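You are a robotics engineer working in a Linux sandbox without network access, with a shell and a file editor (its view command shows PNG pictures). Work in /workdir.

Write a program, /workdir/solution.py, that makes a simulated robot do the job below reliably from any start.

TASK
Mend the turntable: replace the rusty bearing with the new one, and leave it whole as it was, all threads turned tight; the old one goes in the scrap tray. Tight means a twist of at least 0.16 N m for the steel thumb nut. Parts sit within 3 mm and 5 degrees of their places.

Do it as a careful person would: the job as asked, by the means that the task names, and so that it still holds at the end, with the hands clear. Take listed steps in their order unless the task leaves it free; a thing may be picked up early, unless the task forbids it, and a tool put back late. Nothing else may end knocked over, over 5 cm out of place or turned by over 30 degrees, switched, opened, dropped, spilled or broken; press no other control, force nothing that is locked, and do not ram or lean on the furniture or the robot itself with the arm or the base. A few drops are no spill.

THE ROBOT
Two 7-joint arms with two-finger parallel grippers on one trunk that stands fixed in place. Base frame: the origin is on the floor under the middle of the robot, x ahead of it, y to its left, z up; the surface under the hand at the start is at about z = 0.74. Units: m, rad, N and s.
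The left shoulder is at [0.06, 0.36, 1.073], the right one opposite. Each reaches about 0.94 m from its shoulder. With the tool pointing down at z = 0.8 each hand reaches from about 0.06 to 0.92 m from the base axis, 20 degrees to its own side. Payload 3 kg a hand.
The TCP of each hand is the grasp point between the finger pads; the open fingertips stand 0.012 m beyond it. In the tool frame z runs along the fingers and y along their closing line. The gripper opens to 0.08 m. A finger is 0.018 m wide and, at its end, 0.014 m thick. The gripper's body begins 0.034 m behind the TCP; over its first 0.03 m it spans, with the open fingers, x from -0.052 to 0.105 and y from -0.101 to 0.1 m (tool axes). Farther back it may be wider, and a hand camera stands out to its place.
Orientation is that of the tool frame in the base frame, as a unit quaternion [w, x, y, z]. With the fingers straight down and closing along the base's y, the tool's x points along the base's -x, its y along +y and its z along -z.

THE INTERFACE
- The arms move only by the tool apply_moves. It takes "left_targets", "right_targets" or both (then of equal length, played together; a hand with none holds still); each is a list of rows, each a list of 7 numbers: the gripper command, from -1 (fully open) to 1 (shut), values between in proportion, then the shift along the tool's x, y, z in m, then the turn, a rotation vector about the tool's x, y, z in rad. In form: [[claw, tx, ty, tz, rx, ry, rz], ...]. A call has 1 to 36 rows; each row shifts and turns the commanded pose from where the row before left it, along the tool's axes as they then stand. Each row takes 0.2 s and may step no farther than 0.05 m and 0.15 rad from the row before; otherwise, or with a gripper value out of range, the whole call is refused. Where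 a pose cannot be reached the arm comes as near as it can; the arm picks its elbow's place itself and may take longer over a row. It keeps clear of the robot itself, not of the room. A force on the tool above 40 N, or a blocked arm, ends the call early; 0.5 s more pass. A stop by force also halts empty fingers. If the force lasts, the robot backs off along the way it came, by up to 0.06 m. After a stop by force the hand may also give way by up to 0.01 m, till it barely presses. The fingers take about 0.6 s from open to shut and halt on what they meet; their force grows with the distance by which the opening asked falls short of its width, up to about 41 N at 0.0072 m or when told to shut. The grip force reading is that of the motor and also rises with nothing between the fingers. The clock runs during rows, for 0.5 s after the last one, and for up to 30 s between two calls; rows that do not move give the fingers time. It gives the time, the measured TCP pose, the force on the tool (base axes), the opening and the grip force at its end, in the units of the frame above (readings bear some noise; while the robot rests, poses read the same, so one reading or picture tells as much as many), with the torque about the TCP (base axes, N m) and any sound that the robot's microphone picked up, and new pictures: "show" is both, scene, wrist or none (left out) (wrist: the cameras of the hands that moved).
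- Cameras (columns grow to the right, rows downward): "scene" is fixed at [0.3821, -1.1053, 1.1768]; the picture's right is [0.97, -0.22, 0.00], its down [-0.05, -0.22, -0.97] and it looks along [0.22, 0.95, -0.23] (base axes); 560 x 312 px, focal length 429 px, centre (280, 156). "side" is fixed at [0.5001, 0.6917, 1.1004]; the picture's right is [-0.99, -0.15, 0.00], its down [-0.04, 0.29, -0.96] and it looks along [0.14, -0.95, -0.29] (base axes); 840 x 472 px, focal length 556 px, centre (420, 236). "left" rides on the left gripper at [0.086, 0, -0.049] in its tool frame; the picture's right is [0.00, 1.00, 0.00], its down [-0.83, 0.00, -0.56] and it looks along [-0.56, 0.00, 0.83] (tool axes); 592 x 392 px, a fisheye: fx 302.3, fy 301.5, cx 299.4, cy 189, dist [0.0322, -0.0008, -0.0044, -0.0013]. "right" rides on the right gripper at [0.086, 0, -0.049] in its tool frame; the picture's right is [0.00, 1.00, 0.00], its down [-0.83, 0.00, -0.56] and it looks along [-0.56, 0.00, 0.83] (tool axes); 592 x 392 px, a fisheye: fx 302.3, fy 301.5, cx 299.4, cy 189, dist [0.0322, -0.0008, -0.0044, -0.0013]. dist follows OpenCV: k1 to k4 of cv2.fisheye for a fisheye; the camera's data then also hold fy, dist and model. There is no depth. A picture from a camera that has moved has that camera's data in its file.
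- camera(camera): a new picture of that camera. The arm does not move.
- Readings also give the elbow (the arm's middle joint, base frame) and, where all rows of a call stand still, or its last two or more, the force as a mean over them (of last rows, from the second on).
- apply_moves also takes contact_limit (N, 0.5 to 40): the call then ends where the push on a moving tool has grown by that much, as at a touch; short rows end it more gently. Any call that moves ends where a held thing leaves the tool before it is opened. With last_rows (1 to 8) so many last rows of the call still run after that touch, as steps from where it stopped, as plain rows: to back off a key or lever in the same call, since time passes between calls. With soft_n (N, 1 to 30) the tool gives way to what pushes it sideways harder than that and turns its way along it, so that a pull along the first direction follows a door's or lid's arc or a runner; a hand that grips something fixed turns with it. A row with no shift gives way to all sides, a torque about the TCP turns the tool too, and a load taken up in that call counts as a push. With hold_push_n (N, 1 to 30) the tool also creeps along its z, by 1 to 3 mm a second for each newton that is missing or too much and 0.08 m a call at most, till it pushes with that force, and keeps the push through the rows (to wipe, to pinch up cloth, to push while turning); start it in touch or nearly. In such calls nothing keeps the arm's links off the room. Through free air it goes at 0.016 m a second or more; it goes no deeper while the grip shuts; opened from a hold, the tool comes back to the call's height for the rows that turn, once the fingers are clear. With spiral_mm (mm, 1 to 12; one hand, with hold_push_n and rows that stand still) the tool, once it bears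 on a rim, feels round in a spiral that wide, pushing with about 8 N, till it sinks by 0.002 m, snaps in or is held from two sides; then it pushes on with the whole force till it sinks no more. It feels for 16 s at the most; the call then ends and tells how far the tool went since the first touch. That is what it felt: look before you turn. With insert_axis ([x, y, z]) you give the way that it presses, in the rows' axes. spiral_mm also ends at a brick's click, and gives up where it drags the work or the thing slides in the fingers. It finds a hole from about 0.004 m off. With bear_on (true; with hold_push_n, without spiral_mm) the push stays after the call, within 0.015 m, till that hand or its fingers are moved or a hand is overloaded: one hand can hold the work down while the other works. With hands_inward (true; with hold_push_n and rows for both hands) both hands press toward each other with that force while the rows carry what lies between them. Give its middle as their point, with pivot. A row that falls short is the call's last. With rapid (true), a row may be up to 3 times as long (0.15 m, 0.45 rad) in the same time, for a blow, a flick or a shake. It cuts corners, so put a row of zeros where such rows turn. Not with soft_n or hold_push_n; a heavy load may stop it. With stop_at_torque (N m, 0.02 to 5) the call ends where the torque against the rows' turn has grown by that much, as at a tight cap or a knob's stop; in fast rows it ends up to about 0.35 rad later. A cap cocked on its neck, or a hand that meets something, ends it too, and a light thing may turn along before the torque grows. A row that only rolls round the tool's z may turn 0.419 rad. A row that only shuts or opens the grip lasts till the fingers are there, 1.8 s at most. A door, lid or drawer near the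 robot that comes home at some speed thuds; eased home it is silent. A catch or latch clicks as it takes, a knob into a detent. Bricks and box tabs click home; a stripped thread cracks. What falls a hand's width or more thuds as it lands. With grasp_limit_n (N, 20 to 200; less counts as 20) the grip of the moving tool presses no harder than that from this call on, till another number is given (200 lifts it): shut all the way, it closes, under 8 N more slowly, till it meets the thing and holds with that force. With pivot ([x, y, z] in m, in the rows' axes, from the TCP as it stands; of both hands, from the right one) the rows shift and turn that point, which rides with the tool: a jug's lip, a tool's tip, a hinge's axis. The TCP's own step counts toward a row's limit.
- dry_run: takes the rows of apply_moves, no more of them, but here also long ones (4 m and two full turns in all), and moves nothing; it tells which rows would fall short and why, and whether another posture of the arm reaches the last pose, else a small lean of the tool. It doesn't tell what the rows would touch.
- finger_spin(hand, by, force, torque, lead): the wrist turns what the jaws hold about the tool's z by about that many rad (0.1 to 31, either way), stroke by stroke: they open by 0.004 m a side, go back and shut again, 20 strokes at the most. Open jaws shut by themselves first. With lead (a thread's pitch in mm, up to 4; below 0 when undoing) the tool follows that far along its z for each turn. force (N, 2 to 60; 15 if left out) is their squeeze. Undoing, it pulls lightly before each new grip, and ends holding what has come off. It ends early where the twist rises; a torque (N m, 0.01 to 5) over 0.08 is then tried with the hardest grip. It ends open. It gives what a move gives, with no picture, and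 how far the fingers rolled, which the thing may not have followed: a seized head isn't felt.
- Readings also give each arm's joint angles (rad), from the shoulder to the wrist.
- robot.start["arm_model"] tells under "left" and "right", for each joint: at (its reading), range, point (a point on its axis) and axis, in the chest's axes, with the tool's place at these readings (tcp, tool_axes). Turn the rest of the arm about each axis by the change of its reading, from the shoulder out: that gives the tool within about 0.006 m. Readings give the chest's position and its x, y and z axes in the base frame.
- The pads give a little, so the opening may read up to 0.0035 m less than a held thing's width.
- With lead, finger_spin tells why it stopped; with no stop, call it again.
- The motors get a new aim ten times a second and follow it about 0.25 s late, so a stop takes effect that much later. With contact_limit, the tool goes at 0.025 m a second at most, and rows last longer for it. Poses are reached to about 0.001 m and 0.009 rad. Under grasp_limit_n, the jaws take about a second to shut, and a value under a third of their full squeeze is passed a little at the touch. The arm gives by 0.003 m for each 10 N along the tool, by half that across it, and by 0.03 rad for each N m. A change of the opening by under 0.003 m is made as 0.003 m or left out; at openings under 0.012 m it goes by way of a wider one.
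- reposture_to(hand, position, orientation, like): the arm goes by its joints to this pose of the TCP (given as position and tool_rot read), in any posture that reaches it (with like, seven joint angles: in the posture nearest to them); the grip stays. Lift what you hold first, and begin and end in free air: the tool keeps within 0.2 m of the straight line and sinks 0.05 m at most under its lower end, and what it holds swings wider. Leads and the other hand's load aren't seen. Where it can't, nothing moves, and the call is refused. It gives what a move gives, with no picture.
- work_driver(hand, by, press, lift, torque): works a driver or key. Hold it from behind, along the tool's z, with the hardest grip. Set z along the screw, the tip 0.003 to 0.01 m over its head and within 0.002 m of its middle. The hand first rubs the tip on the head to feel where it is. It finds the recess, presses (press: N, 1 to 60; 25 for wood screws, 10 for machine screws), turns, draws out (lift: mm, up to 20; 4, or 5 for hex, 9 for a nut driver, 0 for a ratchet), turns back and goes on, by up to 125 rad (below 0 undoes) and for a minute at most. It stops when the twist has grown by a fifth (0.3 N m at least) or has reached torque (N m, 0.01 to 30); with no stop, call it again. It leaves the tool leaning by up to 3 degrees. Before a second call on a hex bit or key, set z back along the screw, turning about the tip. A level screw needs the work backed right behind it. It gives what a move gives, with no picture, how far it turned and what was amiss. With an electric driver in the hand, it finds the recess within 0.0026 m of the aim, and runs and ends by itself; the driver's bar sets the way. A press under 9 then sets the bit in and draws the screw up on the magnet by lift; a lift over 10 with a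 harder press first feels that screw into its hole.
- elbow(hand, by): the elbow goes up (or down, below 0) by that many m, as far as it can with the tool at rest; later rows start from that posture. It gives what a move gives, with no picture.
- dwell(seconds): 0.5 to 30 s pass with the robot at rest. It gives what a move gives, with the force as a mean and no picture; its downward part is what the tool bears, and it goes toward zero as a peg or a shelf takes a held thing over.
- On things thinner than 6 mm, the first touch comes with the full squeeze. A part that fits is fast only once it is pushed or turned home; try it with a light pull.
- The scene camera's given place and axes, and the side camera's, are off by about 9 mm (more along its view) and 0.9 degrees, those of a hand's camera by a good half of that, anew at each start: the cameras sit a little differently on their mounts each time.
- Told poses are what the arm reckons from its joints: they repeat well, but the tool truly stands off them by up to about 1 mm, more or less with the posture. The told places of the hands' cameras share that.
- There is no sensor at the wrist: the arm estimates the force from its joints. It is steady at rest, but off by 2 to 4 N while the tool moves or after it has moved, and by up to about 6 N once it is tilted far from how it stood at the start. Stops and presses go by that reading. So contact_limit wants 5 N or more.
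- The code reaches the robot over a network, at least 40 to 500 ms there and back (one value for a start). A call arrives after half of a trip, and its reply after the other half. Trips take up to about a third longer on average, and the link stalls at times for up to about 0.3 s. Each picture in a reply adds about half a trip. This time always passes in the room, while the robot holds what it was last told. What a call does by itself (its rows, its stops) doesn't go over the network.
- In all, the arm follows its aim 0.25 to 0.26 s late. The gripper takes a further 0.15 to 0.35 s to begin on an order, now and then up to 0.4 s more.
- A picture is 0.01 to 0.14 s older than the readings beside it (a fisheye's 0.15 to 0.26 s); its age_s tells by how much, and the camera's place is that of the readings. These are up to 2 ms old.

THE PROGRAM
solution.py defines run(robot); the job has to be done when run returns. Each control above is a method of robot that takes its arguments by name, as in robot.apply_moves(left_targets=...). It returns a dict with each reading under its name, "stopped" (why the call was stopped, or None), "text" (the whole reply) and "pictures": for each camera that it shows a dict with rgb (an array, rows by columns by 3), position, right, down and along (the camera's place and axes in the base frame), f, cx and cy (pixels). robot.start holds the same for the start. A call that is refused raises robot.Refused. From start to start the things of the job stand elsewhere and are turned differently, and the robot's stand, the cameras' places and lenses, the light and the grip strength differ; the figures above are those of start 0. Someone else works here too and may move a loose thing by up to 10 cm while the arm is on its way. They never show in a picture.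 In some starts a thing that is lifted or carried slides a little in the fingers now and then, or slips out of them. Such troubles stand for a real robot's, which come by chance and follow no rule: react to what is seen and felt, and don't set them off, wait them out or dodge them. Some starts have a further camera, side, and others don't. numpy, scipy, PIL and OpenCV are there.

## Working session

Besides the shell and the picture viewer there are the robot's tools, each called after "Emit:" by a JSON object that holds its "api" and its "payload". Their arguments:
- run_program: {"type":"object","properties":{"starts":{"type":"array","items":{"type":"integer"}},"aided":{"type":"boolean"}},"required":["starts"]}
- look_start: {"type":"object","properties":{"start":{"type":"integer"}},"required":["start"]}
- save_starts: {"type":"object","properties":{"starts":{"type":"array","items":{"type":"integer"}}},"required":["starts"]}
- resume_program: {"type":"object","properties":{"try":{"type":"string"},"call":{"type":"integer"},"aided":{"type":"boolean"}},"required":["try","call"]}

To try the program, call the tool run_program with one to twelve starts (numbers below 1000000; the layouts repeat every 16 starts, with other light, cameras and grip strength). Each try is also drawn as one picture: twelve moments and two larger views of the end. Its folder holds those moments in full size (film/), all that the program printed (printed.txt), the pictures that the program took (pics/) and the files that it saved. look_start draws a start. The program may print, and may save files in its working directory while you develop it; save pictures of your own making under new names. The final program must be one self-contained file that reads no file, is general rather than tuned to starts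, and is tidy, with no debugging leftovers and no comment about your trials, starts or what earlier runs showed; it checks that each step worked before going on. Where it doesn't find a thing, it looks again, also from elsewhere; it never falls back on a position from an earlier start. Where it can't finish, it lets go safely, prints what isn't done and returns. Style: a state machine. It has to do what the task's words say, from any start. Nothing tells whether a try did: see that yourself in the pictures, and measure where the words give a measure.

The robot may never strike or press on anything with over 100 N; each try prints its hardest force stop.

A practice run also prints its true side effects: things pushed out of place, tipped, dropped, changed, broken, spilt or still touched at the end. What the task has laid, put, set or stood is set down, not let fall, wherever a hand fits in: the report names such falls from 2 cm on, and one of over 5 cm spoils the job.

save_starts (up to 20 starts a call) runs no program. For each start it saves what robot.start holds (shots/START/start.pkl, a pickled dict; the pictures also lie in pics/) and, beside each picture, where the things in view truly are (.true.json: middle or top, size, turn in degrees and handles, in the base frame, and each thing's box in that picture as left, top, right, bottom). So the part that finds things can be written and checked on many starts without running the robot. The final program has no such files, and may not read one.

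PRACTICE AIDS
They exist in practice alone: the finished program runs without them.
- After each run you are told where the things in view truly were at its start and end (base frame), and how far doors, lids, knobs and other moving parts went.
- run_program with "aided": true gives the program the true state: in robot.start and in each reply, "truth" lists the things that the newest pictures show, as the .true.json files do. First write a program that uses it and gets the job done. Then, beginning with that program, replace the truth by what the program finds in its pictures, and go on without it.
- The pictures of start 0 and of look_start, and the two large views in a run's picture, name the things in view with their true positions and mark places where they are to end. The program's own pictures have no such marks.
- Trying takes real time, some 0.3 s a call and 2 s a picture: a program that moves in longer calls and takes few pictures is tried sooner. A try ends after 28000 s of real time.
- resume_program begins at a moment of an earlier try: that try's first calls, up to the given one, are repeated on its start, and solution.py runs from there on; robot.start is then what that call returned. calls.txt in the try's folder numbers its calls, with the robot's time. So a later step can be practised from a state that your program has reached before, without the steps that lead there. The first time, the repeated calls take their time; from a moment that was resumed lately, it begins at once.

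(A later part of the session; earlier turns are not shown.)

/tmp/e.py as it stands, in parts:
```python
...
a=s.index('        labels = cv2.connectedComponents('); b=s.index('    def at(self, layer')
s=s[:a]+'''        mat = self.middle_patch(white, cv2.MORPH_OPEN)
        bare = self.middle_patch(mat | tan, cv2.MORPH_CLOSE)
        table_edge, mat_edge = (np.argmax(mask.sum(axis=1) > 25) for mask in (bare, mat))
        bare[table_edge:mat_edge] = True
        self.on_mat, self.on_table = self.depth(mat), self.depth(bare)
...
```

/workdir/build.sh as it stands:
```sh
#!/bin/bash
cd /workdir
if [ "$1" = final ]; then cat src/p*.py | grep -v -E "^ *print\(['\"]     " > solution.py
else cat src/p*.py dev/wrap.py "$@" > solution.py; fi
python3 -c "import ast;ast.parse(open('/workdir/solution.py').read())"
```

Emit:
{"api": "run_program", "payload": {"starts": [204,205,206,207,208,209,210,211,212,213,214,215]}}

```text
start 204: the program ran to its end; ended at 589 s after 366 calls; force stops 0; side effects: none; picture: runs/029_start204/film.png
truly, at the start (base frame, m): turntable base middle [0.701, 0.004, 0.802], turned -73.0 degrees; new bearing middle [0.7, 0.158, 0.75], turned -69.0 degrees; black index disc middle [0.701, 0.004, 0.791], turned -73.0 degrees; brass sleeve middle [0.701, 0.004, 0.807], turned -73.0 degrees; white platter middle [0.701, 0.004, 0.822], turned -73.0 degrees; blue collar middle [0.701, 0.004, 0.833], turned -73.0 degrees; steel thumb nut middle [0.701, 0.004, 0.847], turned -73.0 degrees; red dust cap middle [0.701, 0.004, 0.863], turned -73.0 degrees; rusty bearing middle [0.701, 0.004, 0.778], turned -73.0 degrees; turn scrap top [0.661, -0.146, 0.744], turned -116.0 degrees; folded teal t-shirt middle [0.605, -0.364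, 0.771], turned -89.0 degrees; cube care case middle [0.63, 0.4, 0.752], turned -90.0 degrees; folded teal t-shirt middle [0.615, -0.36, 0.75], turned -91.0 degrees; scrap tray middle [0.661, -0.146, 0.748], turned -116.0 degrees; spares tray middle [0.7, 0.158, 0.748], turned -69.0 degrees; trophy middle [0.765, -0.29, 0.766], turned -90.0 degrees
truly, at the end (base frame, m): turntable base middle [0.701, 0.004, 0.802], turned -73.0 degrees; new bearing middle [0.7, 0.004, 0.778], turned -79.0 degrees; black index disc middle [0.7, 0.003, 0.791], turned -74.0 degrees; brass sleeve middle [0.7, 0.004, 0.807], turned -80.0 degrees; white platter middle [0.7, 0.004, 0.822], turned -69.0 degrees; blue collar middle [0.7, 0.004, 0.833], turned -43.0 degrees; steel thumb nut middle [0.701, 0.004, 0.847], turned 175.0 degrees; red dust cap middle [0.701, 0.004, 0.863], turned -73.0 degrees; rusty bearing middle [0.663, -0.146, 0.75], turned -99.0 degrees; turn scrap top [0.661, -0.146, 0.744], turned -116.0 degrees; blue dropper cap middle [0.502, 0.55, 0.751], turned -90.0 degrees; red oil dropper middle [0.553, 0.55, 0.771], turned -90.0 degrees; yellow tension key middle [0.605, 0.55, 0.763], turned -90.0 degrees; folded teal t-shirt middle [0.605, -0.364, 0.771], turned -89.0 degrees; cube care case middle [0.63, 0.4, 0.752], turned -90.0 degrees
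Setback in 'fit': the blue collar does not go down to its seat
Looking for the blue collar.
The turntable is mended.

start 205: the program ran to its end; ended at 581 s after 345 calls; force stops 0; side effects: none; picture: runs/029_start205/film.png
truly, at the start (base frame, m): turntable base middle [0.767, -0.048, 0.802], turned -67.0 degrees; new bearing middle [0.656, 0.195, 0.75], turned -75.0 degrees; black index disc middle [0.767, -0.048, 0.791], turned -67.0 degrees; brass sleeve middle [0.767, -0.048, 0.807], turned -67.0 degrees; white platter middle [0.767, -0.048, 0.822], turned -67.0 degrees; blue collar middle [0.767, -0.048, 0.833], turned -67.0 degrees; steel thumb nut middle [0.767, -0.048, 0.847], turned -67.0 degrees; red dust cap middle [0.767, -0.048, 0.863], turned -67.0 degrees; rusty bearing middle [0.767, -0.048, 0.778], turned -67.0 degrees; turn scrap top [0.616, -0.14, 0.744], turned -111.0 degrees; spares tray middle [0.656, 0.195, 0.748], turned -75.0 degrees; folded teal t-shirt middle [0.505, -0.365, 0.771], turned -89.0 degrees; trophy middle [0.665, -0.29, 0.766], turned -90.0 degrees; folded teal t-shirt middle [0.515, -0.361, 0.75], turned -91.0 degrees; scrap tray middle [0.616, -0.14, 0.748], turned -111.0 degrees; cube care case middle [0.53, 0.4, 0.752], turned -90.0 degrees
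truly, at the end (base frame, m): turntable base middle [0.767, -0.048, 0.802], turned -67.0 degrees; new bearing middle [0.767, -0.048, 0.778], turned -109.0 degrees; black index disc middle [0.767, -0.048, 0.791], turned -67.0 degrees; brass sleeve middle [0.766, -0.049, 0.807], turned -58.0 degrees; white platter middle [0.767, -0.048, 0.822], turned -73.0 degrees; blue collar middle [0.766, -0.048, 0.833], turned -84.0 degrees; steel thumb nut middle [0.767, -0.048, 0.847], turned -173.0 degrees; red dust cap middle [0.767, -0.048, 0.863], turned -67.0 degrees; rusty bearing middle [0.616, -0.141, 0.75], turned -69.0 degrees; turn scrap top [0.616, -0.14, 0.744], turned -111.0 degrees; red oil dropper middle [0.453, 0.55, 0.771], turned -90.0 degrees; blue dropper cap middle [0.402, 0.55, 0.751], turned -90.0 degrees; yellow tension key middle [0.505, 0.55, 0.763], turned -90.0 degrees; folded teal t-shirt middle [0.505, -0.365, 0.771], turned -89.0 degrees; cube care case middle [0.53, 0.4, 0.752], turned -90.0 degrees; green tin lid middle [0.563, 0.55, 0.745], turned -90.0 degrees
The turntable is mended.

start 206: the program ran to its end; ended at 884 s after 443 calls; force stops 0; side effects: none; picture: runs/029_start206/film.png
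truly, at the start (base frame, m): turntable base middle [0.788, -0.017, 0.802], turned -75.0 degrees; new bearing middle [0.769, 0.139, 0.75], turned -115.0 degrees; black index disc middle [0.788, -0.017, 0.791], turned -75.0 degrees; brass sleeve middle [0.788, -0.017, 0.807], turned -75.0 degrees; white platter middle [0.788, -0.017, 0.822], turned -75.0 degrees; blue collar middle [0.788, -0.017, 0.833], turned -75.0 degrees; steel thumb nut middle [0.788, -0.017, 0.847], turned -75.0 degrees; red dust cap middle [0.788, -0.017, 0.863], turned -75.0 degrees; rusty bearing middle [0.788, -0.017, 0.778], turned -75.0 degrees; turn scrap top [0.706, -0.187, 0.744], turned -103.0 degrees; cube care case middle [0.68, 0.35, 0.752], turned -90.0 degrees; folded teal t-shirt middle [0.655, -0.415, 0.771], turned -89.0 degrees; folded teal t-shirt middle [0.665, -0.411, 0.75], turned -91.0 degrees; scrap tray middle [0.706, -0.187, 0.748], turned -103.0 degrees; spares tray middle [0.769, 0.139, 0.748], turned -115.0 degrees
truly, at the end (base frame, m): turntable base middle [0.788, -0.017, 0.802], turned -75.0 degrees; new bearing middle [0.789, -0.017, 0.778], turned -144.0 degrees; black index disc middle [0.789, -0.017, 0.791], turned -76.0 degrees; brass sleeve middle [0.789, -0.017, 0.807], turned -75.0 degrees; white platter middle [0.789, -0.017, 0.822], turned -80.0 degrees; blue collar middle [0.789, -0.017, 0.833], turned -75.0 degrees; steel thumb nut middle [0.788, -0.017, 0.847], turned 157.0 degrees; red dust cap middle [0.788, -0.017, 0.863], turned -75.0 degrees; rusty bearing middle [0.707, -0.189, 0.75], turned -86.0 degrees; turn scrap top [0.706, -0.187, 0.744], turned -103.0 degrees; blue dropper cap middle [0.552, 0.5, 0.751], turned -90.0 degrees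; red oil dropper middle [0.603, 0.5, 0.771], turned -90.0 degrees; yellow tension key middle [0.655, 0.5, 0.763], turned -90.0 degrees; folded teal t-shirt middle [0.655, -0.415, 0.771], turned -89.0 degrees
Setback in 'fit': the white platter does not go down to its seat
Looking for the white platter.
The turntable is mended.

start 207: the program ran to its end; ended at 573 s after 349 calls; force stops 0; side effects: none; picture: runs/029_start207/film.png
truly, at the start (base frame, m): turntable base middle [0.736, 0.056, 0.802], turned -117.0 degrees; new bearing middle [0.685, 0.195, 0.75], turned -90.0 degrees; black index disc middle [0.736, 0.056, 0.791], turned -117.0 degrees; brass sleeve middle [0.736, 0.056, 0.807], turned -117.0 degrees; white platter middle [0.736, 0.056, 0.822], turned -117.0 degrees; blue collar middle [0.736, 0.056, 0.833], turned -117.0 degrees; steel thumb nut middle [0.736, 0.056, 0.847], turned -117.0 degrees; red dust cap middle [0.736, 0.056, 0.863], turned -117.0 degrees; rusty bearing middle [0.736, 0.056, 0.778], turned -117.0 degrees; turn scrap top [0.701, -0.14, 0.744], turned -105.0 degrees; cube care case middle [0.58, 0.4, 0.752], turned -90.0 degrees; folded teal t-shirt middle [0.555, -0.364, 0.771], turned -89.0 degrees; scrap tray middle [0.701, -0.14, 0.748], turned -105.0 degrees; folded teal t-shirt middle [0.565, -0.36, 0.75], turned -91.0 degrees; trophy middle [0.715, -0.29, 0.766], turned -90.0 degrees; spares tray middle [0.685, 0.195, 0.748], turned -90.0 degrees
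truly, at the end (base frame, m): turntable base middle [0.736, 0.056, 0.802], turned -117.0 degrees; new bearing middle [0.736, 0.057, 0.778], turned -69.0 degrees; black index disc middle [0.736, 0.056, 0.791], turned -117.0 degrees; brass sleeve middle [0.736, 0.057, 0.807], turned -122.0 degrees; white platter middle [0.736, 0.057, 0.822], turned -118.0 degrees; blue collar middle [0.736, 0.056, 0.833], turned -112.0 degrees; steel thumb nut middle [0.736, 0.056, 0.847], turned 154.0 degrees; red dust cap middle [0.736, 0.056, 0.863], turned -131.0 degrees; rusty bearing middle [0.702, -0.139, 0.75], turned -131.0 degrees; turn scrap top [0.702, -0.14, 0.744], turned -105.0 degrees; red oil dropper middle [0.503, 0.55, 0.771], turned -90.0 degrees; blue dropper cap middle [0.452, 0.55, 0.751], turned -90.0 degrees; yellow tension key middle [0.555, 0.55, 0.763], turned -90.0 degrees; folded teal t-shirt middle [0.555, -0.364, 0.771], turned -89.0 degrees; cube care case middle [0.58, 0.4, 0.752], turned -90.0 degrees; green tin lid middle [0.613, 0.55, 0.745], turned -90.0 degrees
Setback in 'fetch': the held part slipped out of the fingers
Looking for the new bearing.
The turntable is mended.

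start 208: the program ran to its end; ended at 641 s after 361 calls; force stops 0; side effects: none; picture: runs/029_start208/film.png
truly, at the start (base frame, m): turntable base middle [0.719, -0.003, 0.802], turned -146.0 degrees; new bearing middle [0.629, 0.206, 0.75], turned -61.0 degrees; black index disc middle [0.719, -0.003, 0.791], turned -146.0 degrees; brass sleeve middle [0.719, -0.003, 0.807], turned -146.0 degrees; white platter middle [0.719, -0.003, 0.822], turned -146.0 degrees; blue collar middle [0.719, -0.003, 0.833], turned -146.0 degrees; steel thumb nut middle [0.719, -0.003, 0.847], turned -146.0 degrees; red dust cap middle [0.719, -0.003, 0.863], turned -146.0 degrees; rusty bearing middle [0.719, -0.003, 0.778], turned -146.0 degrees; turn scrap top [0.705, -0.151, 0.744], turned -73.0 degrees; spares tray middle [0.629, 0.206, 0.748], turned -61.0 degrees; cube care case middle [0.58, 0.4, 0.752], turned -90.0 degrees; folded teal t-shirt middle [0.555, -0.364, 0.771], turned -89.0 degrees; orange cloth middle [0.811, 0.336, 0.755], its own corners [[0.779, 0.436, 0.741], [0.813, 0.362, 0.741], [0.888, 0.274, 0.741], [0.857, 0.375, 0.742]], 27% lying open; folded teal t-shirt middle [0.565, -0.36, 0.75], turned -91.0 degrees; trophy middle [0.715, -0.29, 0.766], turned -90.0 degrees
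truly, at the end (base frame, m): turntable base middle [0.719, -0.003, 0.802], turned -146.0 degrees; new bearing middle [0.72, -0.003, 0.778], turned -106.0 degrees; black index disc middle [0.719, -0.003, 0.791], turned -140.0 degrees; brass sleeve middle [0.72, -0.002, 0.807], turned -144.0 degrees; white platter middle [0.719, -0.002, 0.822], turned -145.0 degrees; blue collar middle [0.719, -0.002, 0.833], turned -145.0 degrees; steel thumb nut middle [0.719, -0.003, 0.847], turned 111.0 degrees; red dust cap middle [0.719, -0.003, 0.863], turned 152.0 degrees; rusty bearing middle [0.706, -0.15, 0.75], turned -155.0 degrees; turn scrap top [0.705, -0.151, 0.744], turned -73.0 degrees; red oil dropper middle [0.503, 0.55, 0.771], turned -90.0 degrees; blue dropper cap middle [0.452, 0.55, 0.751], turned -90.0 degrees; yellow tension key middle [0.555, 0.55, 0.763], turned -90.0 degrees; folded teal t-shirt middle [0.555, -0.364, 0.771], turned -89.0 degrees; cube care case middle [0.58, 0.4, 0.752], turned -90.0 degrees; green tin lid middle [0.613, 0.55, 0.745], turned -90.0 degrees
The turntable is mended.

start 209: the program ran to its end; ended at 599 s after 345 calls; force stops 0; side effects: none; picture: runs/029_start209/film.png
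truly, at the start (base frame, m): turntable base middle [0.626, -0.014, 0.802], turned -114.0 degrees; new bearing middle [0.655, 0.157, 0.75], turned -112.0 degrees; black index disc middle [0.626, -0.014, 0.791], turned -114.0 degrees; brass sleeve middle [0.626, -0.014, 0.807], turned -114.0 degrees; white platter middle [0.626, -0.014, 0.822], turned -114.0 degrees; blue collar middle [0.626, -0.014, 0.833], turned -114.0 degrees; steel thumb nut middle [0.626, -0.014, 0.847], turned -114.0 degrees; red dust cap middle [0.626, -0.014, 0.863], turned -114.0 degrees; rusty bearing middle [0.626, -0.014, 0.778], turned -114.0 degrees; turn scrap top [0.676, -0.212, 0.744], turned -53.0 degrees; scrap tray middle [0.676, -0.212, 0.748], turned -53.0 degrees; spares tray middle [0.655, 0.157, 0.748], turned -112.0 degrees; cube care case middle [0.58, 0.35, 0.752], turned -90.0 degrees; folded teal t-shirt middle [0.555, -0.415, 0.771], turned -89.0 degrees; trophy middle [0.715, -0.34, 0.766], turned -90.0 degrees; folded teal t-shirt middle [0.565, -0.411, 0.75], turned -91.0 degrees
truly, at the end (base frame, m): turntable base middle [0.626, -0.014, 0.802], turned -114.0 degrees; new bearing middle [0.627, -0.014, 0.778], turned -151.0 degrees; black index disc middle [0.627, -0.014, 0.791], turned -113.0 degrees; brass sleeve middle [0.626, -0.014, 0.807], turned -113.0 degrees; white platter middle [0.627, -0.014, 0.822], turned -113.0 degrees; blue collar middle [0.627, -0.014, 0.833], turned -117.0 degrees; steel thumb nut middle [0.626, -0.014, 0.847], turned 135.0 degrees; red dust cap middle [0.626, -0.014, 0.863], turned -113.0 degrees; rusty bearing middle [0.675, -0.212, 0.75], turned -131.0 degrees; turn scrap top [0.676, -0.212, 0.744], turned -53.0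 degrees; red oil dropper middle [0.503, 0.5, 0.771], turned -90.0 degrees; blue dropper cap middle [0.452, 0.5, 0.751], turned -90.0 degrees; yellow tension key middle [0.555, 0.5, 0.763], turned -90.0 degrees; folded teal t-shirt middle [0.555, -0.415, 0.771], turned -89.0 degrees; folded teal t-shirt middle [0.565, -0.411, 0.75], turned -91.0 degrees; green tin lid middle [0.613, 0.5, 0.745], turned -90.0 degrees
The turntable is mended.

start 210: the program ran to its end; ended at 535 s after 337 calls; force stops 0; side effects: none; picture: runs/029_start210/film.png
truly, at the start (base frame, m): turntable base middle [0.738, 0.047, 0.802], turned -84.0 degrees; new bearing middle [0.713, 0.243, 0.75], turned -113.0 degrees; black index disc middle [0.738, 0.047, 0.791], turned -84.0 degrees; brass sleeve middle [0.738, 0.047, 0.807], turned -84.0 degrees; white platter middle [0.738, 0.047, 0.822], turned -84.0 degrees; blue collar middle [0.738, 0.047, 0.833], turned -84.0 degrees; steel thumb nut middle [0.738, 0.047, 0.847], turned -84.0 degrees; red dust cap middle [0.738, 0.047, 0.863], turned -84.0 degrees; rusty bearing middle [0.738, 0.047, 0.778], turned -84.0 degrees; turn scrap top [0.671, -0.107, 0.744], turned -117.0 degrees; folded teal t-shirt middle [0.605, -0.314, 0.771], turned -89.0 degrees; folded teal t-shirt middle [0.615, -0.31, 0.75], turned -91.0 degrees; spares tray middle [0.713, 0.243, 0.748], turned -113.0 degrees; trophy middle [0.765, -0.24, 0.766], turned -90.0 degrees; cube care case middle [0.63, 0.45, 0.752], turned -90.0 degrees; scrap tray middle [0.671, -0.107, 0.748], turned -117.0 degrees
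truly, at the end (base frame, m): turntable base middle [0.738, 0.047, 0.802], turned -84.0 degrees; new bearing middle [0.738, 0.048, 0.778], turned -128.0 degrees; black index disc middle [0.738, 0.048, 0.791], turned -84.0 degrees; brass sleeve middle [0.738, 0.047, 0.807], turned -75.0 degrees; white platter middle [0.738, 0.047, 0.822], turned -104.0 degrees; blue collar middle [0.738, 0.048, 0.833], turned -85.0 degrees; steel thumb nut middle [0.738, 0.047, 0.847], turned -179.0 degrees; red dust cap middle [0.738, 0.047, 0.863], turned -83.0 degrees; rusty bearing middle [0.672, -0.109, 0.75], turned -113.0 degrees; turn scrap top [0.672, -0.107, 0.744], turned -117.0 degrees; blue dropper cap middle [0.502, 0.6, 0.751], turned -90.0 degrees; red oil dropper middle [0.553, 0.6, 0.771], turned -90.0 degrees; yellow tension key middle [0.605, 0.6, 0.763], turned -90.0 degrees; cube care case middle [0.63, 0.45, 0.752], turned -90.0 degrees
The turntable is mended.

start 211: the program ran to its end; ended at 825 s after 424 calls; force stops 0; side effects: none; picture: runs/029_start211/film.png
truly, at the start (base frame, m): turntable base middle [0.588, 0.1, 0.802], turned -112.0 degrees; new bearing middle [0.634, 0.262, 0.75], turned -125.0 degrees; black index disc middle [0.588, 0.1, 0.791], turned -112.0 degrees; brass sleeve middle [0.588, 0.1, 0.807], turned -112.0 degrees; white platter middle [0.588, 0.1, 0.822], turned -112.0 degrees; blue collar middle [0.588, 0.1, 0.833], turned -112.0 degrees; steel thumb nut middle [0.588, 0.1, 0.847], turned -112.0 degrees; red dust cap middle [0.588, 0.1, 0.863], turned -112.0 degrees; rusty bearing middle [0.588, 0.1, 0.778], turned -112.0 degrees; turn scrap top [0.662, -0.066, 0.744], turned -101.0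 degrees; trophy middle [0.665, -0.19, 0.766], turned -90.0 degrees; folded teal t-shirt middle [0.505, -0.265, 0.771], turned -89.0 degrees; folded teal t-shirt middle [0.515, -0.261, 0.75], turned -91.0 degrees; scrap tray middle [0.662, -0.066, 0.748], turned -101.0 degrees; medal middle [0.735, -0.19, 0.749], turned -86.0 degrees; gift box middle [0.715, -0.3, 0.76], turned -90.0 degrees
truly, at the end (base frame, m): turntable base middle [0.588, 0.1, 0.802], turned -112.0 degrees; new bearing middle [0.588, 0.1, 0.778], turned -140.0 degrees; black index disc middle [0.588, 0.1, 0.791], turned -107.0 degrees; brass sleeve middle [0.587, 0.1, 0.807], turned -31.0 degrees; white platter middle [0.587, 0.1, 0.822], turned -140.0 degrees; blue collar middle [0.588, 0.1, 0.833], turned -111.0 degrees; steel thumb nut middle [0.588, 0.1, 0.847], turned 148.0 degrees; red dust cap middle [0.588, 0.1, 0.863], turned -115.0 degrees; rusty bearing middle [0.661, -0.066, 0.75], turned -105.0 degrees; turn scrap top [0.662, -0.066, 0.744], turned -101.0 degrees; red oil dropper middle [0.453, 0.65, 0.771], turned -90.0 degrees; cube care case middle [0.53, 0.5, 0.752], turned -90.0 degrees; blue dropper cap middle [0.402, 0.65, 0.751], turned -90.0 degrees; yellow tension key middle [0.505, 0.65, 0.763], turned -90.0 degrees; green tin lid middle [0.563, 0.65, 0.745], turned -90.0 degrees; big cube core middle [0.57, -0.695, 0.779], turned -90.0 degrees
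Setback in 'fetch': the held part slipped out of the fingers
Looking for the brass sleeve.
Looking for the brass sleeve.
Looking for the brass sleeve.
Looking for the brass sleeve.
The turntable is mended.

start 212: the program ran to its end; ended at 639 s after 337 calls; force stops 0; side effects: none; picture: runs/029_start212/film.png
truly, at the start (base frame, m): turntable base middle [0.756, 0.064, 0.802], turned -93.0 degrees; new bearing middle [0.708, 0.249, 0.75], turned -109.0 degrees; black index disc middle [0.756, 0.064, 0.791], turned -93.0 degrees; brass sleeve middle [0.756, 0.064, 0.807], turned -93.0 degrees; white platter middle [0.756, 0.064, 0.822], turned -93.0 degrees; blue collar middle [0.756, 0.064, 0.833], turned -93.0 degrees; steel thumb nut middle [0.756, 0.064, 0.847], turned -93.0 degrees; red dust cap middle [0.756, 0.064, 0.863], turned -93.0 degrees; rusty bearing middle [0.756, 0.064, 0.778], turned -93.0 degrees; turn scrap top [0.758, -0.09, 0.744], turned -88.0 degrees; folded teal t-shirt middle [0.655, -0.314, 0.771], turned -89.0 degrees; folded teal t-shirt middle [0.665, -0.31, 0.75], turned -91.0 degrees; spares tray middle [0.708, 0.249, 0.748], turned -109.0 degrees; scrap tray middle [0.758, -0.09, 0.748], turned -88.0 degrees; trophy middle [0.815, -0.24, 0.766], turned -90.0 degrees; cube care case middle [0.68, 0.45, 0.752], turned -90.0 degrees
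truly, at the end (base frame, m): turntable base middle [0.756, 0.064, 0.802], turned -93.0 degrees; new bearing middle [0.757, 0.064, 0.778], turned -124.0 degrees; black index disc middle [0.756, 0.063, 0.791], turned -94.0 degrees; brass sleeve middle [0.756, 0.064, 0.807], turned -92.0 degrees; white platter middle [0.757, 0.064, 0.822], turned -94.0 degrees; blue collar middle [0.756, 0.063, 0.833], turned -94.0 degrees; steel thumb nut middle [0.756, 0.064, 0.847], turned 155.0 degrees; red dust cap middle [0.756, 0.064, 0.863], turned -93.0 degrees; rusty bearing middle [0.758, -0.09, 0.75], turned -117.0 degrees; turn scrap top [0.759, -0.09, 0.744], turned -88.0 degrees; blue dropper cap middle [0.552, 0.6, 0.751], turned -90.0 degrees; red oil dropper middle [0.603, 0.6, 0.771], turned -90.0 degrees; yellow tension key middle [0.655, 0.6, 0.763], turned -90.0 degrees; cube care case middle [0.68, 0.45, 0.752], turned -90.0 degrees
The turntable is mended.

start 213: the program ran to its end; ended at 561 s after 356 calls; force stops 0; side effects: none; picture: runs/029_start213/film.png
truly, at the start (base frame, m): turntable base middle [0.62, -0.016, 0.802], turned -46.0 degrees; new bearing middle [0.681, 0.151, 0.75], turned -110.0 degrees; black index disc middle [0.62, -0.016, 0.791], turned -46.0 degrees; brass sleeve middle [0.62, -0.016, 0.807], turned -46.0 degrees; white platter middle [0.62, -0.016, 0.822], turned -46.0 degrees; blue collar middle [0.62, -0.016, 0.833], turned -46.0 degrees; steel thumb nut middle [0.62, -0.016, 0.847], turned -46.0 degrees; red dust cap middle [0.62, -0.016, 0.863], turned -46.0 degrees; rusty bearing middle [0.62, -0.016, 0.778], turned -46.0 degrees; turn scrap top [0.658, -0.178, 0.744], turned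 -75.0 degrees; cube care case middle [0.53, 0.35, 0.752], turned -90.0 degrees; spares tray middle [0.681, 0.151, 0.748], turned -110.0 degrees; trophy middle [0.665, -0.34, 0.766], turned -90.0 degrees; orange cloth middle [0.761, 0.286, 0.755], its own corners [[0.729, 0.386, 0.741], [0.763, 0.311, 0.741], [0.838, 0.224, 0.741], [0.808, 0.324, 0.742]], 27% lying open; folded teal t-shirt middle [0.505, -0.415, 0.771], turned -89.0 degrees; scrap tray middle [0.658, -0.178, 0.748], turned -75.0 degrees
truly, at the end (base frame, m): turntable base middle [0.62, -0.016, 0.802], turned -46.0 degrees; new bearing middle [0.62, -0.016, 0.778], turned -131.0 degrees; black index disc middle [0.62, -0.016, 0.791], turned -47.0 degrees; brass sleeve middle [0.62, -0.016, 0.807], turned -50.0 degrees; white platter middle [0.62, -0.016, 0.822], turned -61.0 degrees; blue collar middle [0.62, -0.016, 0.833], turned -46.0 degrees; steel thumb nut middle [0.62, -0.016, 0.847], turned -156.0 degrees; red dust cap middle [0.62, -0.016, 0.863], turned -60.0 degrees; rusty bearing middle [0.659, -0.178, 0.75], turned -60.0 degrees; turn scrap top [0.658, -0.178, 0.744], turned -75.0 degrees; red oil dropper middle [0.453, 0.5, 0.771], turned -90.0 degrees; blue dropper cap middle [0.402, 0.5, 0.751], turned -90.0 degrees; yellow tension key middle [0.505, 0.5, 0.763], turned -90.0 degrees; folded teal t-shirt middle [0.505, -0.415, 0.771], turned -89.0 degrees; folded teal t-shirt middle [0.515, -0.411, 0.75], turned -91.0 degrees; green tin lid middle [0.563, 0.5, 0.745], turned -90.0 degrees
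The turntable is mended.

start 214: the program ran to its end; ended at 607 s after 339 calls; force stops 0; side effects: none; picture: runs/029_start214/film.png
truly, at the start (base frame, m): turntable base middle [0.633, 0.053, 0.802], turned -49.0 degrees; new bearing middle [0.661, 0.266, 0.75], turned -127.0 degrees; black index disc middle [0.633, 0.053, 0.791], turned -49.0 degrees; brass sleeve middle [0.633, 0.053, 0.807], turned -49.0 degrees; white platter middle [0.633, 0.053, 0.822], turned -49.0 degrees; blue collar middle [0.633, 0.053, 0.833], turned -49.0 degrees; steel thumb nut middle [0.633, 0.053, 0.847], turned -49.0 degrees; red dust cap middle [0.633, 0.053, 0.863], turned -49.0 degrees; rusty bearing middle [0.633, 0.053, 0.778], turned -49.0 degrees; turn scrap top [0.712, -0.095, 0.744], turned -75.0 degrees; folded teal t-shirt middle [0.555, -0.314, 0.771], turned -89.0 degrees; folded teal t-shirt middle [0.565, -0.31, 0.75], turned -91.0 degrees; cube care case middle [0.58, 0.45, 0.752], turned -90.0 degrees; trophy middle [0.715, -0.24, 0.766], turned -90.0 degrees; spares tray middle [0.661, 0.266, 0.748], turned -127.0 degrees; scrap tray middle [0.712, -0.095, 0.748], turned -75.0 degrees
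truly, at the end (base frame, m): turntable base middle [0.633, 0.053, 0.802], turned -49.0 degrees; new bearing middle [0.633, 0.054, 0.778], turned -146.0 degrees; black index disc middle [0.633, 0.053, 0.791], turned -49.0 degrees; brass sleeve middle [0.633, 0.053, 0.807], turned -49.0 degrees; white platter middle [0.633, 0.053, 0.822], turned -47.0 degrees; blue collar middle [0.632, 0.053, 0.833], turned -47.0 degrees; steel thumb nut middle [0.633, 0.053, 0.847], turned -152.0 degrees; red dust cap middle [0.633, 0.053, 0.863], turned -49.0 degrees; rusty bearing middle [0.713, -0.095, 0.75], turned -41.0 degrees; turn scrap top [0.713, -0.096, 0.744], turned -75.0 degrees; red oil dropper middle [0.503, 0.6, 0.771], turned -90.0 degrees; blue dropper cap middle [0.452, 0.6, 0.751], turned -90.0 degrees; yellow tension key middle [0.555, 0.6, 0.763], turned -90.0 degrees; cube care case middle [0.58, 0.45, 0.752], turned -90.0 degrees; folded teal t-shirt middle [0.555, -0.314, 0.771], turned -89.0 degrees; green tin lid middle [0.613, 0.6, 0.745], turned -90.0 degrees
The turntable is mended.

start 215: the program ran to its end; ended at 684 s after 344 calls; force stops 0; side effects: none; picture: runs/029_start215/film.png
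truly, at the start (base frame, m): turntable base middle [0.599, 0.123, 0.802], turned -105.0 degrees; new bearing middle [0.65, 0.339, 0.75], turned -87.0 degrees; black index disc middle [0.599, 0.123, 0.791], turned -105.0 degrees; brass sleeve middle [0.599, 0.123, 0.807], turned -105.0 degrees; white platter middle [0.599, 0.123, 0.822], turned -105.0 degrees; blue collar middle [0.599, 0.123, 0.833], turned -105.0 degrees; steel thumb nut middle [0.599, 0.123, 0.847], turned -105.0 degrees; red dust cap middle [0.599, 0.123, 0.863], turned -105.0 degrees; rusty bearing middle [0.599, 0.123, 0.778], turned -105.0 degrees; turn scrap top [0.671, -0.046, 0.744], turned -110.0 degrees; trophy middle [0.665, -0.19, 0.766], turned -90.0 degrees; medal middle [0.735, -0.19, 0.749], turned -86.0 degrees; gift box middle [0.715, -0.3, 0.76], turned -90.0 degrees; folded teal t-shirt middle [0.505, -0.264, 0.771], turned -89.0 degrees; scrap tray middle [0.671, -0.046, 0.748], turned -110.0 degrees; folded teal t-shirt middle [0.515, -0.26, 0.75], turned -91.0 degrees
truly, at the end (base frame, m): turntable base middle [0.599, 0.122, 0.802], turned -105.0 degrees; new bearing middle [0.6, 0.122, 0.778], turned -108.0 degrees; black index disc middle [0.6, 0.122, 0.791], turned -107.0 degrees; brass sleeve middle [0.6, 0.123, 0.807], turned -108.0 degrees; white platter middle [0.6, 0.122, 0.822], turned -104.0 degrees; blue collar middle [0.6, 0.122, 0.833], turned -104.0 degrees; steel thumb nut middle [0.599, 0.122, 0.847], turned 149.0 degrees; red dust cap middle [0.599, 0.122, 0.863], turned -105.0 degrees; rusty bearing middle [0.673, -0.047, 0.75], turned -114.0 degrees; turn scrap top [0.671, -0.046, 0.744], turned -110.0 degrees; red oil dropper middle [0.453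, 0.65, 0.771], turned -90.0 degrees; cube care case middle [0.53, 0.5, 0.752], turned -90.0 degrees; blue dropper cap middle [0.402, 0.65, 0.751], turned -90.0 degrees; yellow tension key middle [0.505, 0.65, 0.763], turned -90.0 degrees; green tin lid middle [0.563, 0.65, 0.745], turned -90.0 degrees; big cube core middle [0.57, -0.695, 0.779], turned -90.0 degrees
The turntable is mended.
```

```bash
cd /workdir; ls runs/029_start204 runs/029_start204/film; ls runs/029_start204/pics | tr '\n' ' '; sed -n 235,275p runs/029_start204/calls.txt | cut -c1-200
```

```text
runs/029_start204:
calls.txt
film
film.png
pics
printed.txt
solution.py

runs/029_start204/film:
00_0s.png
01_27s.png
02_55s.png
03_83s.png
04_110s.png
05_141s.png
06_187s.png
07_235s.png
08_297s.png
09_368s.png
10_481s.png
11_589s.png
000_left.json 000_left.png 000_right.json 000_right.png 000_scene.json 000_scene.png 000_side.json 000_side.png 006_left.json 006_left.png 008_left.json 008_left.png 011_left.json 011_left.png 013_left.json 013_left.png 016_left.json 016_left.png 018_left.json 018_left.png 022_left.json 022_left.png 025_left.json 025_left.png 027_left.json 027_left.png 040_left.json 040_left.png 043_left.json 043_left.png 046_left.json 046_left.png 048_left.json 048_left.png 106_left.json 106_left.png 117_left.json 117_left.png 121_left.json 121_left.png 132_left.json 132_left.png 136_left.json 136_left.png 147_left.json 147_left.png 150_left.json 150_left.png 162_left.json 162_left.png 165_left.json 165_left.png 177_left.json 177_left.png 180_left.json 180_left.png 187_left.json 187_left.png 193_left.json 193_left.png 197_left.json 197_left.png 199_left.json 199_left.png 205_left.json 205_left.png 212_left.json 212_left.png 214_left.json 214_left.png 216_left.json 216_left.png 223_left.json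 223_left.png 229_left.json 229_left.png 231_left.json 231_left.png 233_left.json 233_left.png 240_left.json 240_left.png 246_left.json 246_left.png 248_left.json 248_left.png 250_left.json 250_left.png 258_left.json 258_left.png 264_left.json 264_left.png 267_left.json 267_left.png 269_left.json 269_left.png 275_left.json 275_left.png 296_left.json 296_left.png 298_left.json 298_left.png 300_left.json 300_left.png 302_left.json 302_left.png 304_left.json 304_left.png 306_left.json 306_left.png 313_left.json 313_left.png 319_left.json 319_left.png 321_left.json 321_left.png 323_left.json 323_left.png 330_left.json 330_left.png 336_left.json 336_left.png 338_left.json 338_left.png 340_left.json 340_left.png 342_left.json 342_left.png 393_left.json 393_left.png 396_left.json 396_left.png 402_left.json 402_left.png 409_left.json 409_left.png 411_left.json 411_left.png 235 376.1 s apply_moves
236 378.0 s apply_moves
237 378.1 s camera
238 379.2 s apply_moves
239 381.9 s apply_moves
240 383.0 s apply_moves
241 389.1 s apply_moves
242 390.2 s apply_moves
243 394.8 s apply_moves
244 395.9 s apply_moves
245 399.8 s apply_moves
246 402.2 s apply_moves
247 403.8 s apply_moves
248 405.2 s apply_moves
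249 407.7 s apply_moves
250 408.8 s apply_moves
251 409.9 s apply_moves
252 411.1 s apply_moves
253 412.4 s apply_moves
254 413.6 s apply_moves
255 415.8 s apply_moves
256 415.9 s camera
257 418.5 s apply_moves
258 418.5 s camera
259 420.8 s apply_moves
260 420.9 s camera
261 422.9 s apply_moves
262 423.0 s camera
263 426.7 s apply_moves
264 426.8 s camera
265 429.1 s apply_moves
266 429.2 s camera
267 430.5 s apply_moves
268 432.1 s apply_moves
269 433.8 s apply_moves
270 435.4 s apply_moves
271 437.4 s apply_moves
272 437.5 s camera
273 438.7 s apply_moves
274 441.5 s apply_moves
275 442.7 s apply_moves
```

```bash
cd /workdir; ./build.sh
```

```text
(no output)
```

Emit:
{"api": "run_program", "payload": {"starts": [204,206,211], "aided": true}}

```text
start 204: the program ran to its end; ended at 544 s after 336 calls; force stops 0; side effects: none; picture: runs/030_start204/film.png
truly, at the start (base frame, m): turntable base middle [0.701, 0.004, 0.802], turned -73.0 degrees; new bearing middle [0.7, 0.158, 0.75], turned -69.0 degrees; black index disc middle [0.701, 0.004, 0.791], turned -73.0 degrees; brass sleeve middle [0.701, 0.004, 0.807], turned -73.0 degrees; white platter middle [0.701, 0.004, 0.822], turned -73.0 degrees; blue collar middle [0.701, 0.004, 0.833], turned -73.0 degrees; steel thumb nut middle [0.701, 0.004, 0.847], turned -73.0 degrees; red dust cap middle [0.701, 0.004, 0.863], turned -73.0 degrees; rusty bearing middle [0.701, 0.004, 0.778], turned -73.0 degrees; turn scrap top [0.661, -0.146, 0.744], turned -116.0 degrees; folded teal t-shirt middle [0.605, -0.364, 0.771], turned -89.0 degrees; cube care case middle [0.63, 0.4, 0.752], turned -90.0 degrees; folded teal t-shirt middle [0.615, -0.36, 0.75], turned -91.0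 degrees; scrap tray middle [0.661, -0.146, 0.748], turned -116.0 degrees; spares tray middle [0.7, 0.158, 0.748], turned -69.0 degrees; trophy middle [0.765, -0.29, 0.766], turned -90.0 degrees
truly, at the end (base frame, m): turntable base middle [0.701, 0.004, 0.802], turned -73.0 degrees; new bearing middle [0.701, 0.004, 0.778], turned -80.0 degrees; black index disc middle [0.701, 0.004, 0.791], turned -73.0 degrees; brass sleeve middle [0.7, 0.004, 0.807], turned -58.0 degrees; white platter middle [0.7, 0.004, 0.822], turned -74.0 degrees; blue collar middle [0.7, 0.004, 0.833], turned -74.0 degrees; steel thumb nut middle [0.701, 0.004, 0.847], turned 174.0 degrees; red dust cap middle [0.701, 0.004, 0.863], turned -72.0 degrees; rusty bearing middle [0.662, -0.146, 0.75], turned -98.0 degrees; turn scrap top [0.661, -0.146, 0.744], turned -116.0 degrees; blue dropper cap middle [0.502, 0.55, 0.751], turned -90.0 degrees; red oil dropper middle [0.553, 0.55, 0.771], turned -90.0 degrees; yellow tension key middle [0.605, 0.55, 0.763], turned -90.0 degrees; folded teal t-shirt middle [0.605, -0.364, 0.771], turned -89.0 degrees; cube care case middle [0.63, 0.4, 0.752], turned -90.0 degrees
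#336 t=544 The turntable is mended.

start 206: the program ran to its end; ended at 984 s after 498 calls; force stops 0; side effects: none; picture: runs/030_start206/film.png
truly, at the start (base frame, m): turntable base middle [0.788, -0.017, 0.802], turned -75.0 degrees; new bearing middle [0.769, 0.139, 0.75], turned -115.0 degrees; black index disc middle [0.788, -0.017, 0.791], turned -75.0 degrees; brass sleeve middle [0.788, -0.017, 0.807], turned -75.0 degrees; white platter middle [0.788, -0.017, 0.822], turned -75.0 degrees; blue collar middle [0.788, -0.017, 0.833], turned -75.0 degrees; steel thumb nut middle [0.788, -0.017, 0.847], turned -75.0 degrees; red dust cap middle [0.788, -0.017, 0.863], turned -75.0 degrees; rusty bearing middle [0.788, -0.017, 0.778], turned -75.0 degrees; turn scrap top [0.706, -0.187, 0.744], turned -103.0 degrees; cube care case middle [0.68, 0.35, 0.752], turned -90.0 degrees; folded teal t-shirt middle [0.655, -0.415, 0.771], turned -89.0 degrees; folded teal t-shirt middle [0.665, -0.411, 0.75], turned -91.0 degrees; scrap tray middle [0.706, -0.187, 0.748], turned -103.0 degrees; spares tray middle [0.769, 0.139, 0.748], turned -115.0 degrees
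truly, at the end (base frame, m): turntable base middle [0.788, -0.017, 0.802], turned -75.0 degrees; new bearing middle [0.789, -0.016, 0.778], turned 171.0 degrees; black index disc middle [0.789, -0.017, 0.791], turned -75.0 degrees; brass sleeve middle [0.789, -0.017, 0.807], turned -78.0 degrees; white platter middle [0.789, -0.017, 0.822], turned -78.0 degrees; blue collar middle [0.789, -0.017, 0.833], turned -81.0 degrees; steel thumb nut middle [0.788, -0.017, 0.847], turned -171.0 degrees; red dust cap middle [0.788, -0.017, 0.863], turned -75.0 degrees; rusty bearing middle [0.708, -0.188, 0.75], turned -89.0 degrees; turn scrap top [0.706, -0.187, 0.744], turned -103.0 degrees; blue dropper cap middle [0.552, 0.5, 0.751], turned -90.0 degrees; red oil dropper middle [0.603, 0.5, 0.771], turned -90.0 degrees; yellow tension key middle [0.655, 0.5, 0.763], turned -90.0 degrees; folded teal t-shirt middle [0.655, -0.415, 0.771], turned -89.0 degrees
#123 t=300 Setback in 'take_off': the held part slipped out of the fingers
#217 t=454 Setback in 'fetch': the held part slipped out of the fingers
#219 t=457 Looking for the new bearing.
#327 t=633 Setback in 'fetch': the held part slipped out of the fingers
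#329 t=637 Looking for the blue collar.
#498 t=984 The turntable is mended.

start 211: the program ran to its end; ended at 654 s after 345 calls; force stops 0; side effects: none; picture: runs/030_start211/film.png
truly, at the start (base frame, m): turntable base middle [0.588, 0.1, 0.802], turned -112.0 degrees; new bearing middle [0.634, 0.262, 0.75], turned -125.0 degrees; black index disc middle [0.588, 0.1, 0.791], turned -112.0 degrees; brass sleeve middle [0.588, 0.1, 0.807], turned -112.0 degrees; white platter middle [0.588, 0.1, 0.822], turned -112.0 degrees; blue collar middle [0.588, 0.1, 0.833], turned -112.0 degrees; steel thumb nut middle [0.588, 0.1, 0.847], turned -112.0 degrees; red dust cap middle [0.588, 0.1, 0.863], turned -112.0 degrees; rusty bearing middle [0.588, 0.1, 0.778], turned -112.0 degrees; turn scrap top [0.662, -0.066, 0.744], turned -101.0 degrees; trophy middle [0.665, -0.19, 0.766], turned -90.0 degrees; folded teal t-shirt middle [0.505, -0.265, 0.771], turned -89.0 degrees; folded teal t-shirt middle [0.515, -0.261, 0.75], turned -91.0 degrees; scrap tray middle [0.662, -0.066, 0.748], turned -101.0 degrees; medal middle [0.735, -0.19, 0.749], turned -86.0 degrees; gift box middle [0.715, -0.3, 0.76], turned -90.0 degrees
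truly, at the end (base frame, m): turntable base middle [0.588, 0.1, 0.802], turned -112.0 degrees; new bearing middle [0.588, 0.1, 0.778], turned -140.0 degrees; black index disc middle [0.588, 0.1, 0.791], turned -110.0 degrees; brass sleeve middle [0.588, 0.099, 0.807], turned -113.0 degrees; white platter middle [0.588, 0.1, 0.822], turned -111.0 degrees; blue collar middle [0.588, 0.1, 0.833], turned -149.0 degrees; steel thumb nut middle [0.588, 0.1, 0.847], turned 147.0 degrees; red dust cap middle [0.588, 0.1, 0.863], turned -114.0 degrees; rusty bearing middle [0.662, -0.066, 0.75], turned -105.0 degrees; turn scrap top [0.662, -0.066, 0.744], turned -101.0 degrees; red oil dropper middle [0.453, 0.65, 0.771], turned -90.0 degrees; cube care case middle [0.53, 0.5, 0.752], turned -90.0 degrees; blue dropper cap middle [0.402, 0.65, 0.751], turned -90.0 degrees; yellow tension key middle [0.505, 0.65, 0.763], turned -90.0 degrees; green tin lid middle [0.563, 0.65, 0.745], turned -90.0 degrees; big cube core middle [0.57, -0.695, 0.779], turned -90.0 degrees
#345 t=654 The turntable is mended.
```

```bash
cd /workdir; for s in 204 206 211; do echo; echo $s; ls runs/029_start$s/pics/*.png | xargs -n1 basename | sed 's/.png//;s/_left/l/;s/_right/r/' | tr '\n' ' '; done; cat runs/029_start204/pics/275_left.json; grep -v "held \|twist\|cap heard\|snap" runs/030_start206/notes.txt | cut -c1-170
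```

```text
204
000l 000r 000_scene 000_side 006l 008l 011l 013l 016l 018l 022l 025l 027l 040l 043l 046l 048l 106l 117l 121l 132l 136l 147l 150l 162l 165l 177l 180l 187l 193l 197l 199l 205l 212l 214l 216l 223l 229l 231l 233l 240l 246l 248l 250l 258l 264l 267l 269l 275l 296l 298l 300l 302l 304l 306l 313l 319l 321l 323l 330l 336l 338l 340l 342l 393l 396l 402l 409l 411l 
206
000l 000r 000_scene 000_side 006l 013r 015r 018r 020r 023r 027r 029r 032r 044r 048r 050r 053r 151r 162r 165r 176r 179r 192r 195r 206r 209r 220r 223r 230r 236r 240r 242r 248r 254r 257r 259r 265r 271r 273r 276r 282r 288r 290r 292r 299r 319r 321r 323r 325r 328r 330r 336r 342r 344r 346r 353r 359r 361r 363r 369r 375r 377r 380r 382r 476r 478r 485r 492r 494r 
211
000l 000r 000_scene 000_side 006l 009l 011l 014l 016l 019l 023l 025l 028l 041l 045l 047l 050l 108l 119l 123l 134l 138l 149l 152l 164l 167l 179l 182l 189l 195l 199l 201l 207l 214l 216l 218l 225l 231l 234l 236l 244l 246l 249l 251l 269l 272l 274l 276l 281r 284r 286r 288r 290r 305r 307r 309r 312r 315l 317l 320l 322l 324l 327l 329l 331l 333l 339l 346l 348l 350l 356l 362l 364l 367l 373l 379l 381l 383l 390l 396l 398l 400l 402l 458l 460l 466l 472l 475l {"position": [0.723, 0.0164, 0.9871], "right": [0.5118, -0.8591, -0.004], "down": [-0.8443, -0.5021, -0.1874], "along": [0.1589, 0.0993, -0.9822], "f": 302.3, "cx": 299.4, "cy": 189.0, "fy": 301.5, "dist": [0.0322, -0.0008, -0.0044, -0.0013], "model": "fisheye", "age_s": 0.207}       #29 t=56 take_off/ease_to/feel_to/lift_to/move/play ['heard: pop']
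     room new bearing right 4.2
#219 t=457 Looking for the new bearing.
     fallen new bearing [0.769 0.13  0.752] 2 0.86
     room new bearing left 2.9
     seen new bearing 0.51
#329 t=637 Looking for the blue collar.
     fallen blue collar [ 0.72  -0.001  0.747] 1 0.83
     room blue collar left 0.8
     room steel thumb nut right 9.4
#498 t=984 The turntable is mended.
```

```bash
cd /workdir; cat > /tmp/mont.py <<'E'
import sys,cv2,numpy as np,glob
run=sys.argv[1]; n=int(sys.argv[2]); sc=float(sys.argv[3]); ims=[]
for i in sys.argv[4:]:
    r=run
    if ':' in i: r,i=i.split(':')
    f=[f for f in glob.glob(f'/workdir/runs/{r}/pics/{int(i):03d}_*.png')][0]
    im=cv2.resize(cv2.imread(f),None,fx=sc,fy=sc,interpolation=cv2.INTER_AREA); cv2.putText(im,r[-3:]+' '+i,(5,18),0,0.6,(0,255,255),2); ims.append(im)
while len(ims)%n: ims.append(ims[0]*0)
cv2.imwrite('/workdir/v/a.png',np.vstack([np.hstack(ims[k:k+n]) for k in range(0,len(ims),n)]))
E
python3 /tmp/mont.py 029_start204 3 0.85 269 275 296 304 306 313 029_start206:292 029_start206:299 029_start206:319
```

```text
(no output)
```

View /workdir/v/a.png

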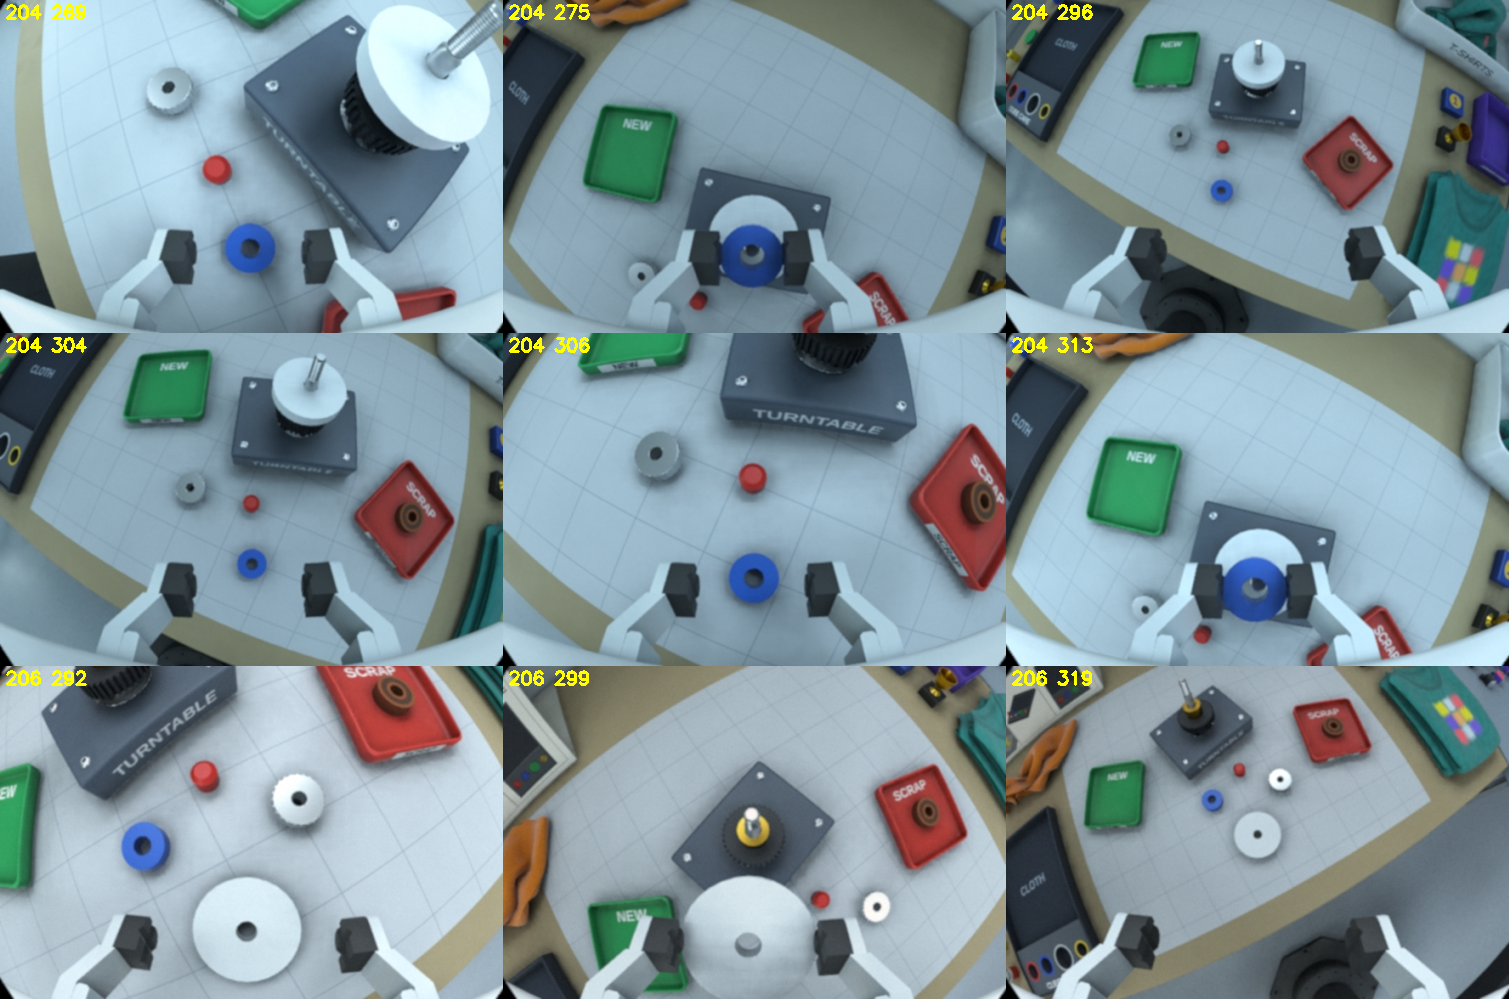

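```bash
cd /workdir; python3 /tmp/mont.py 029_start211 4 0.65 236 244 246 251 269 276 281 284 290 305 312 315 322 324 331 333
```

```text
(no output)
```

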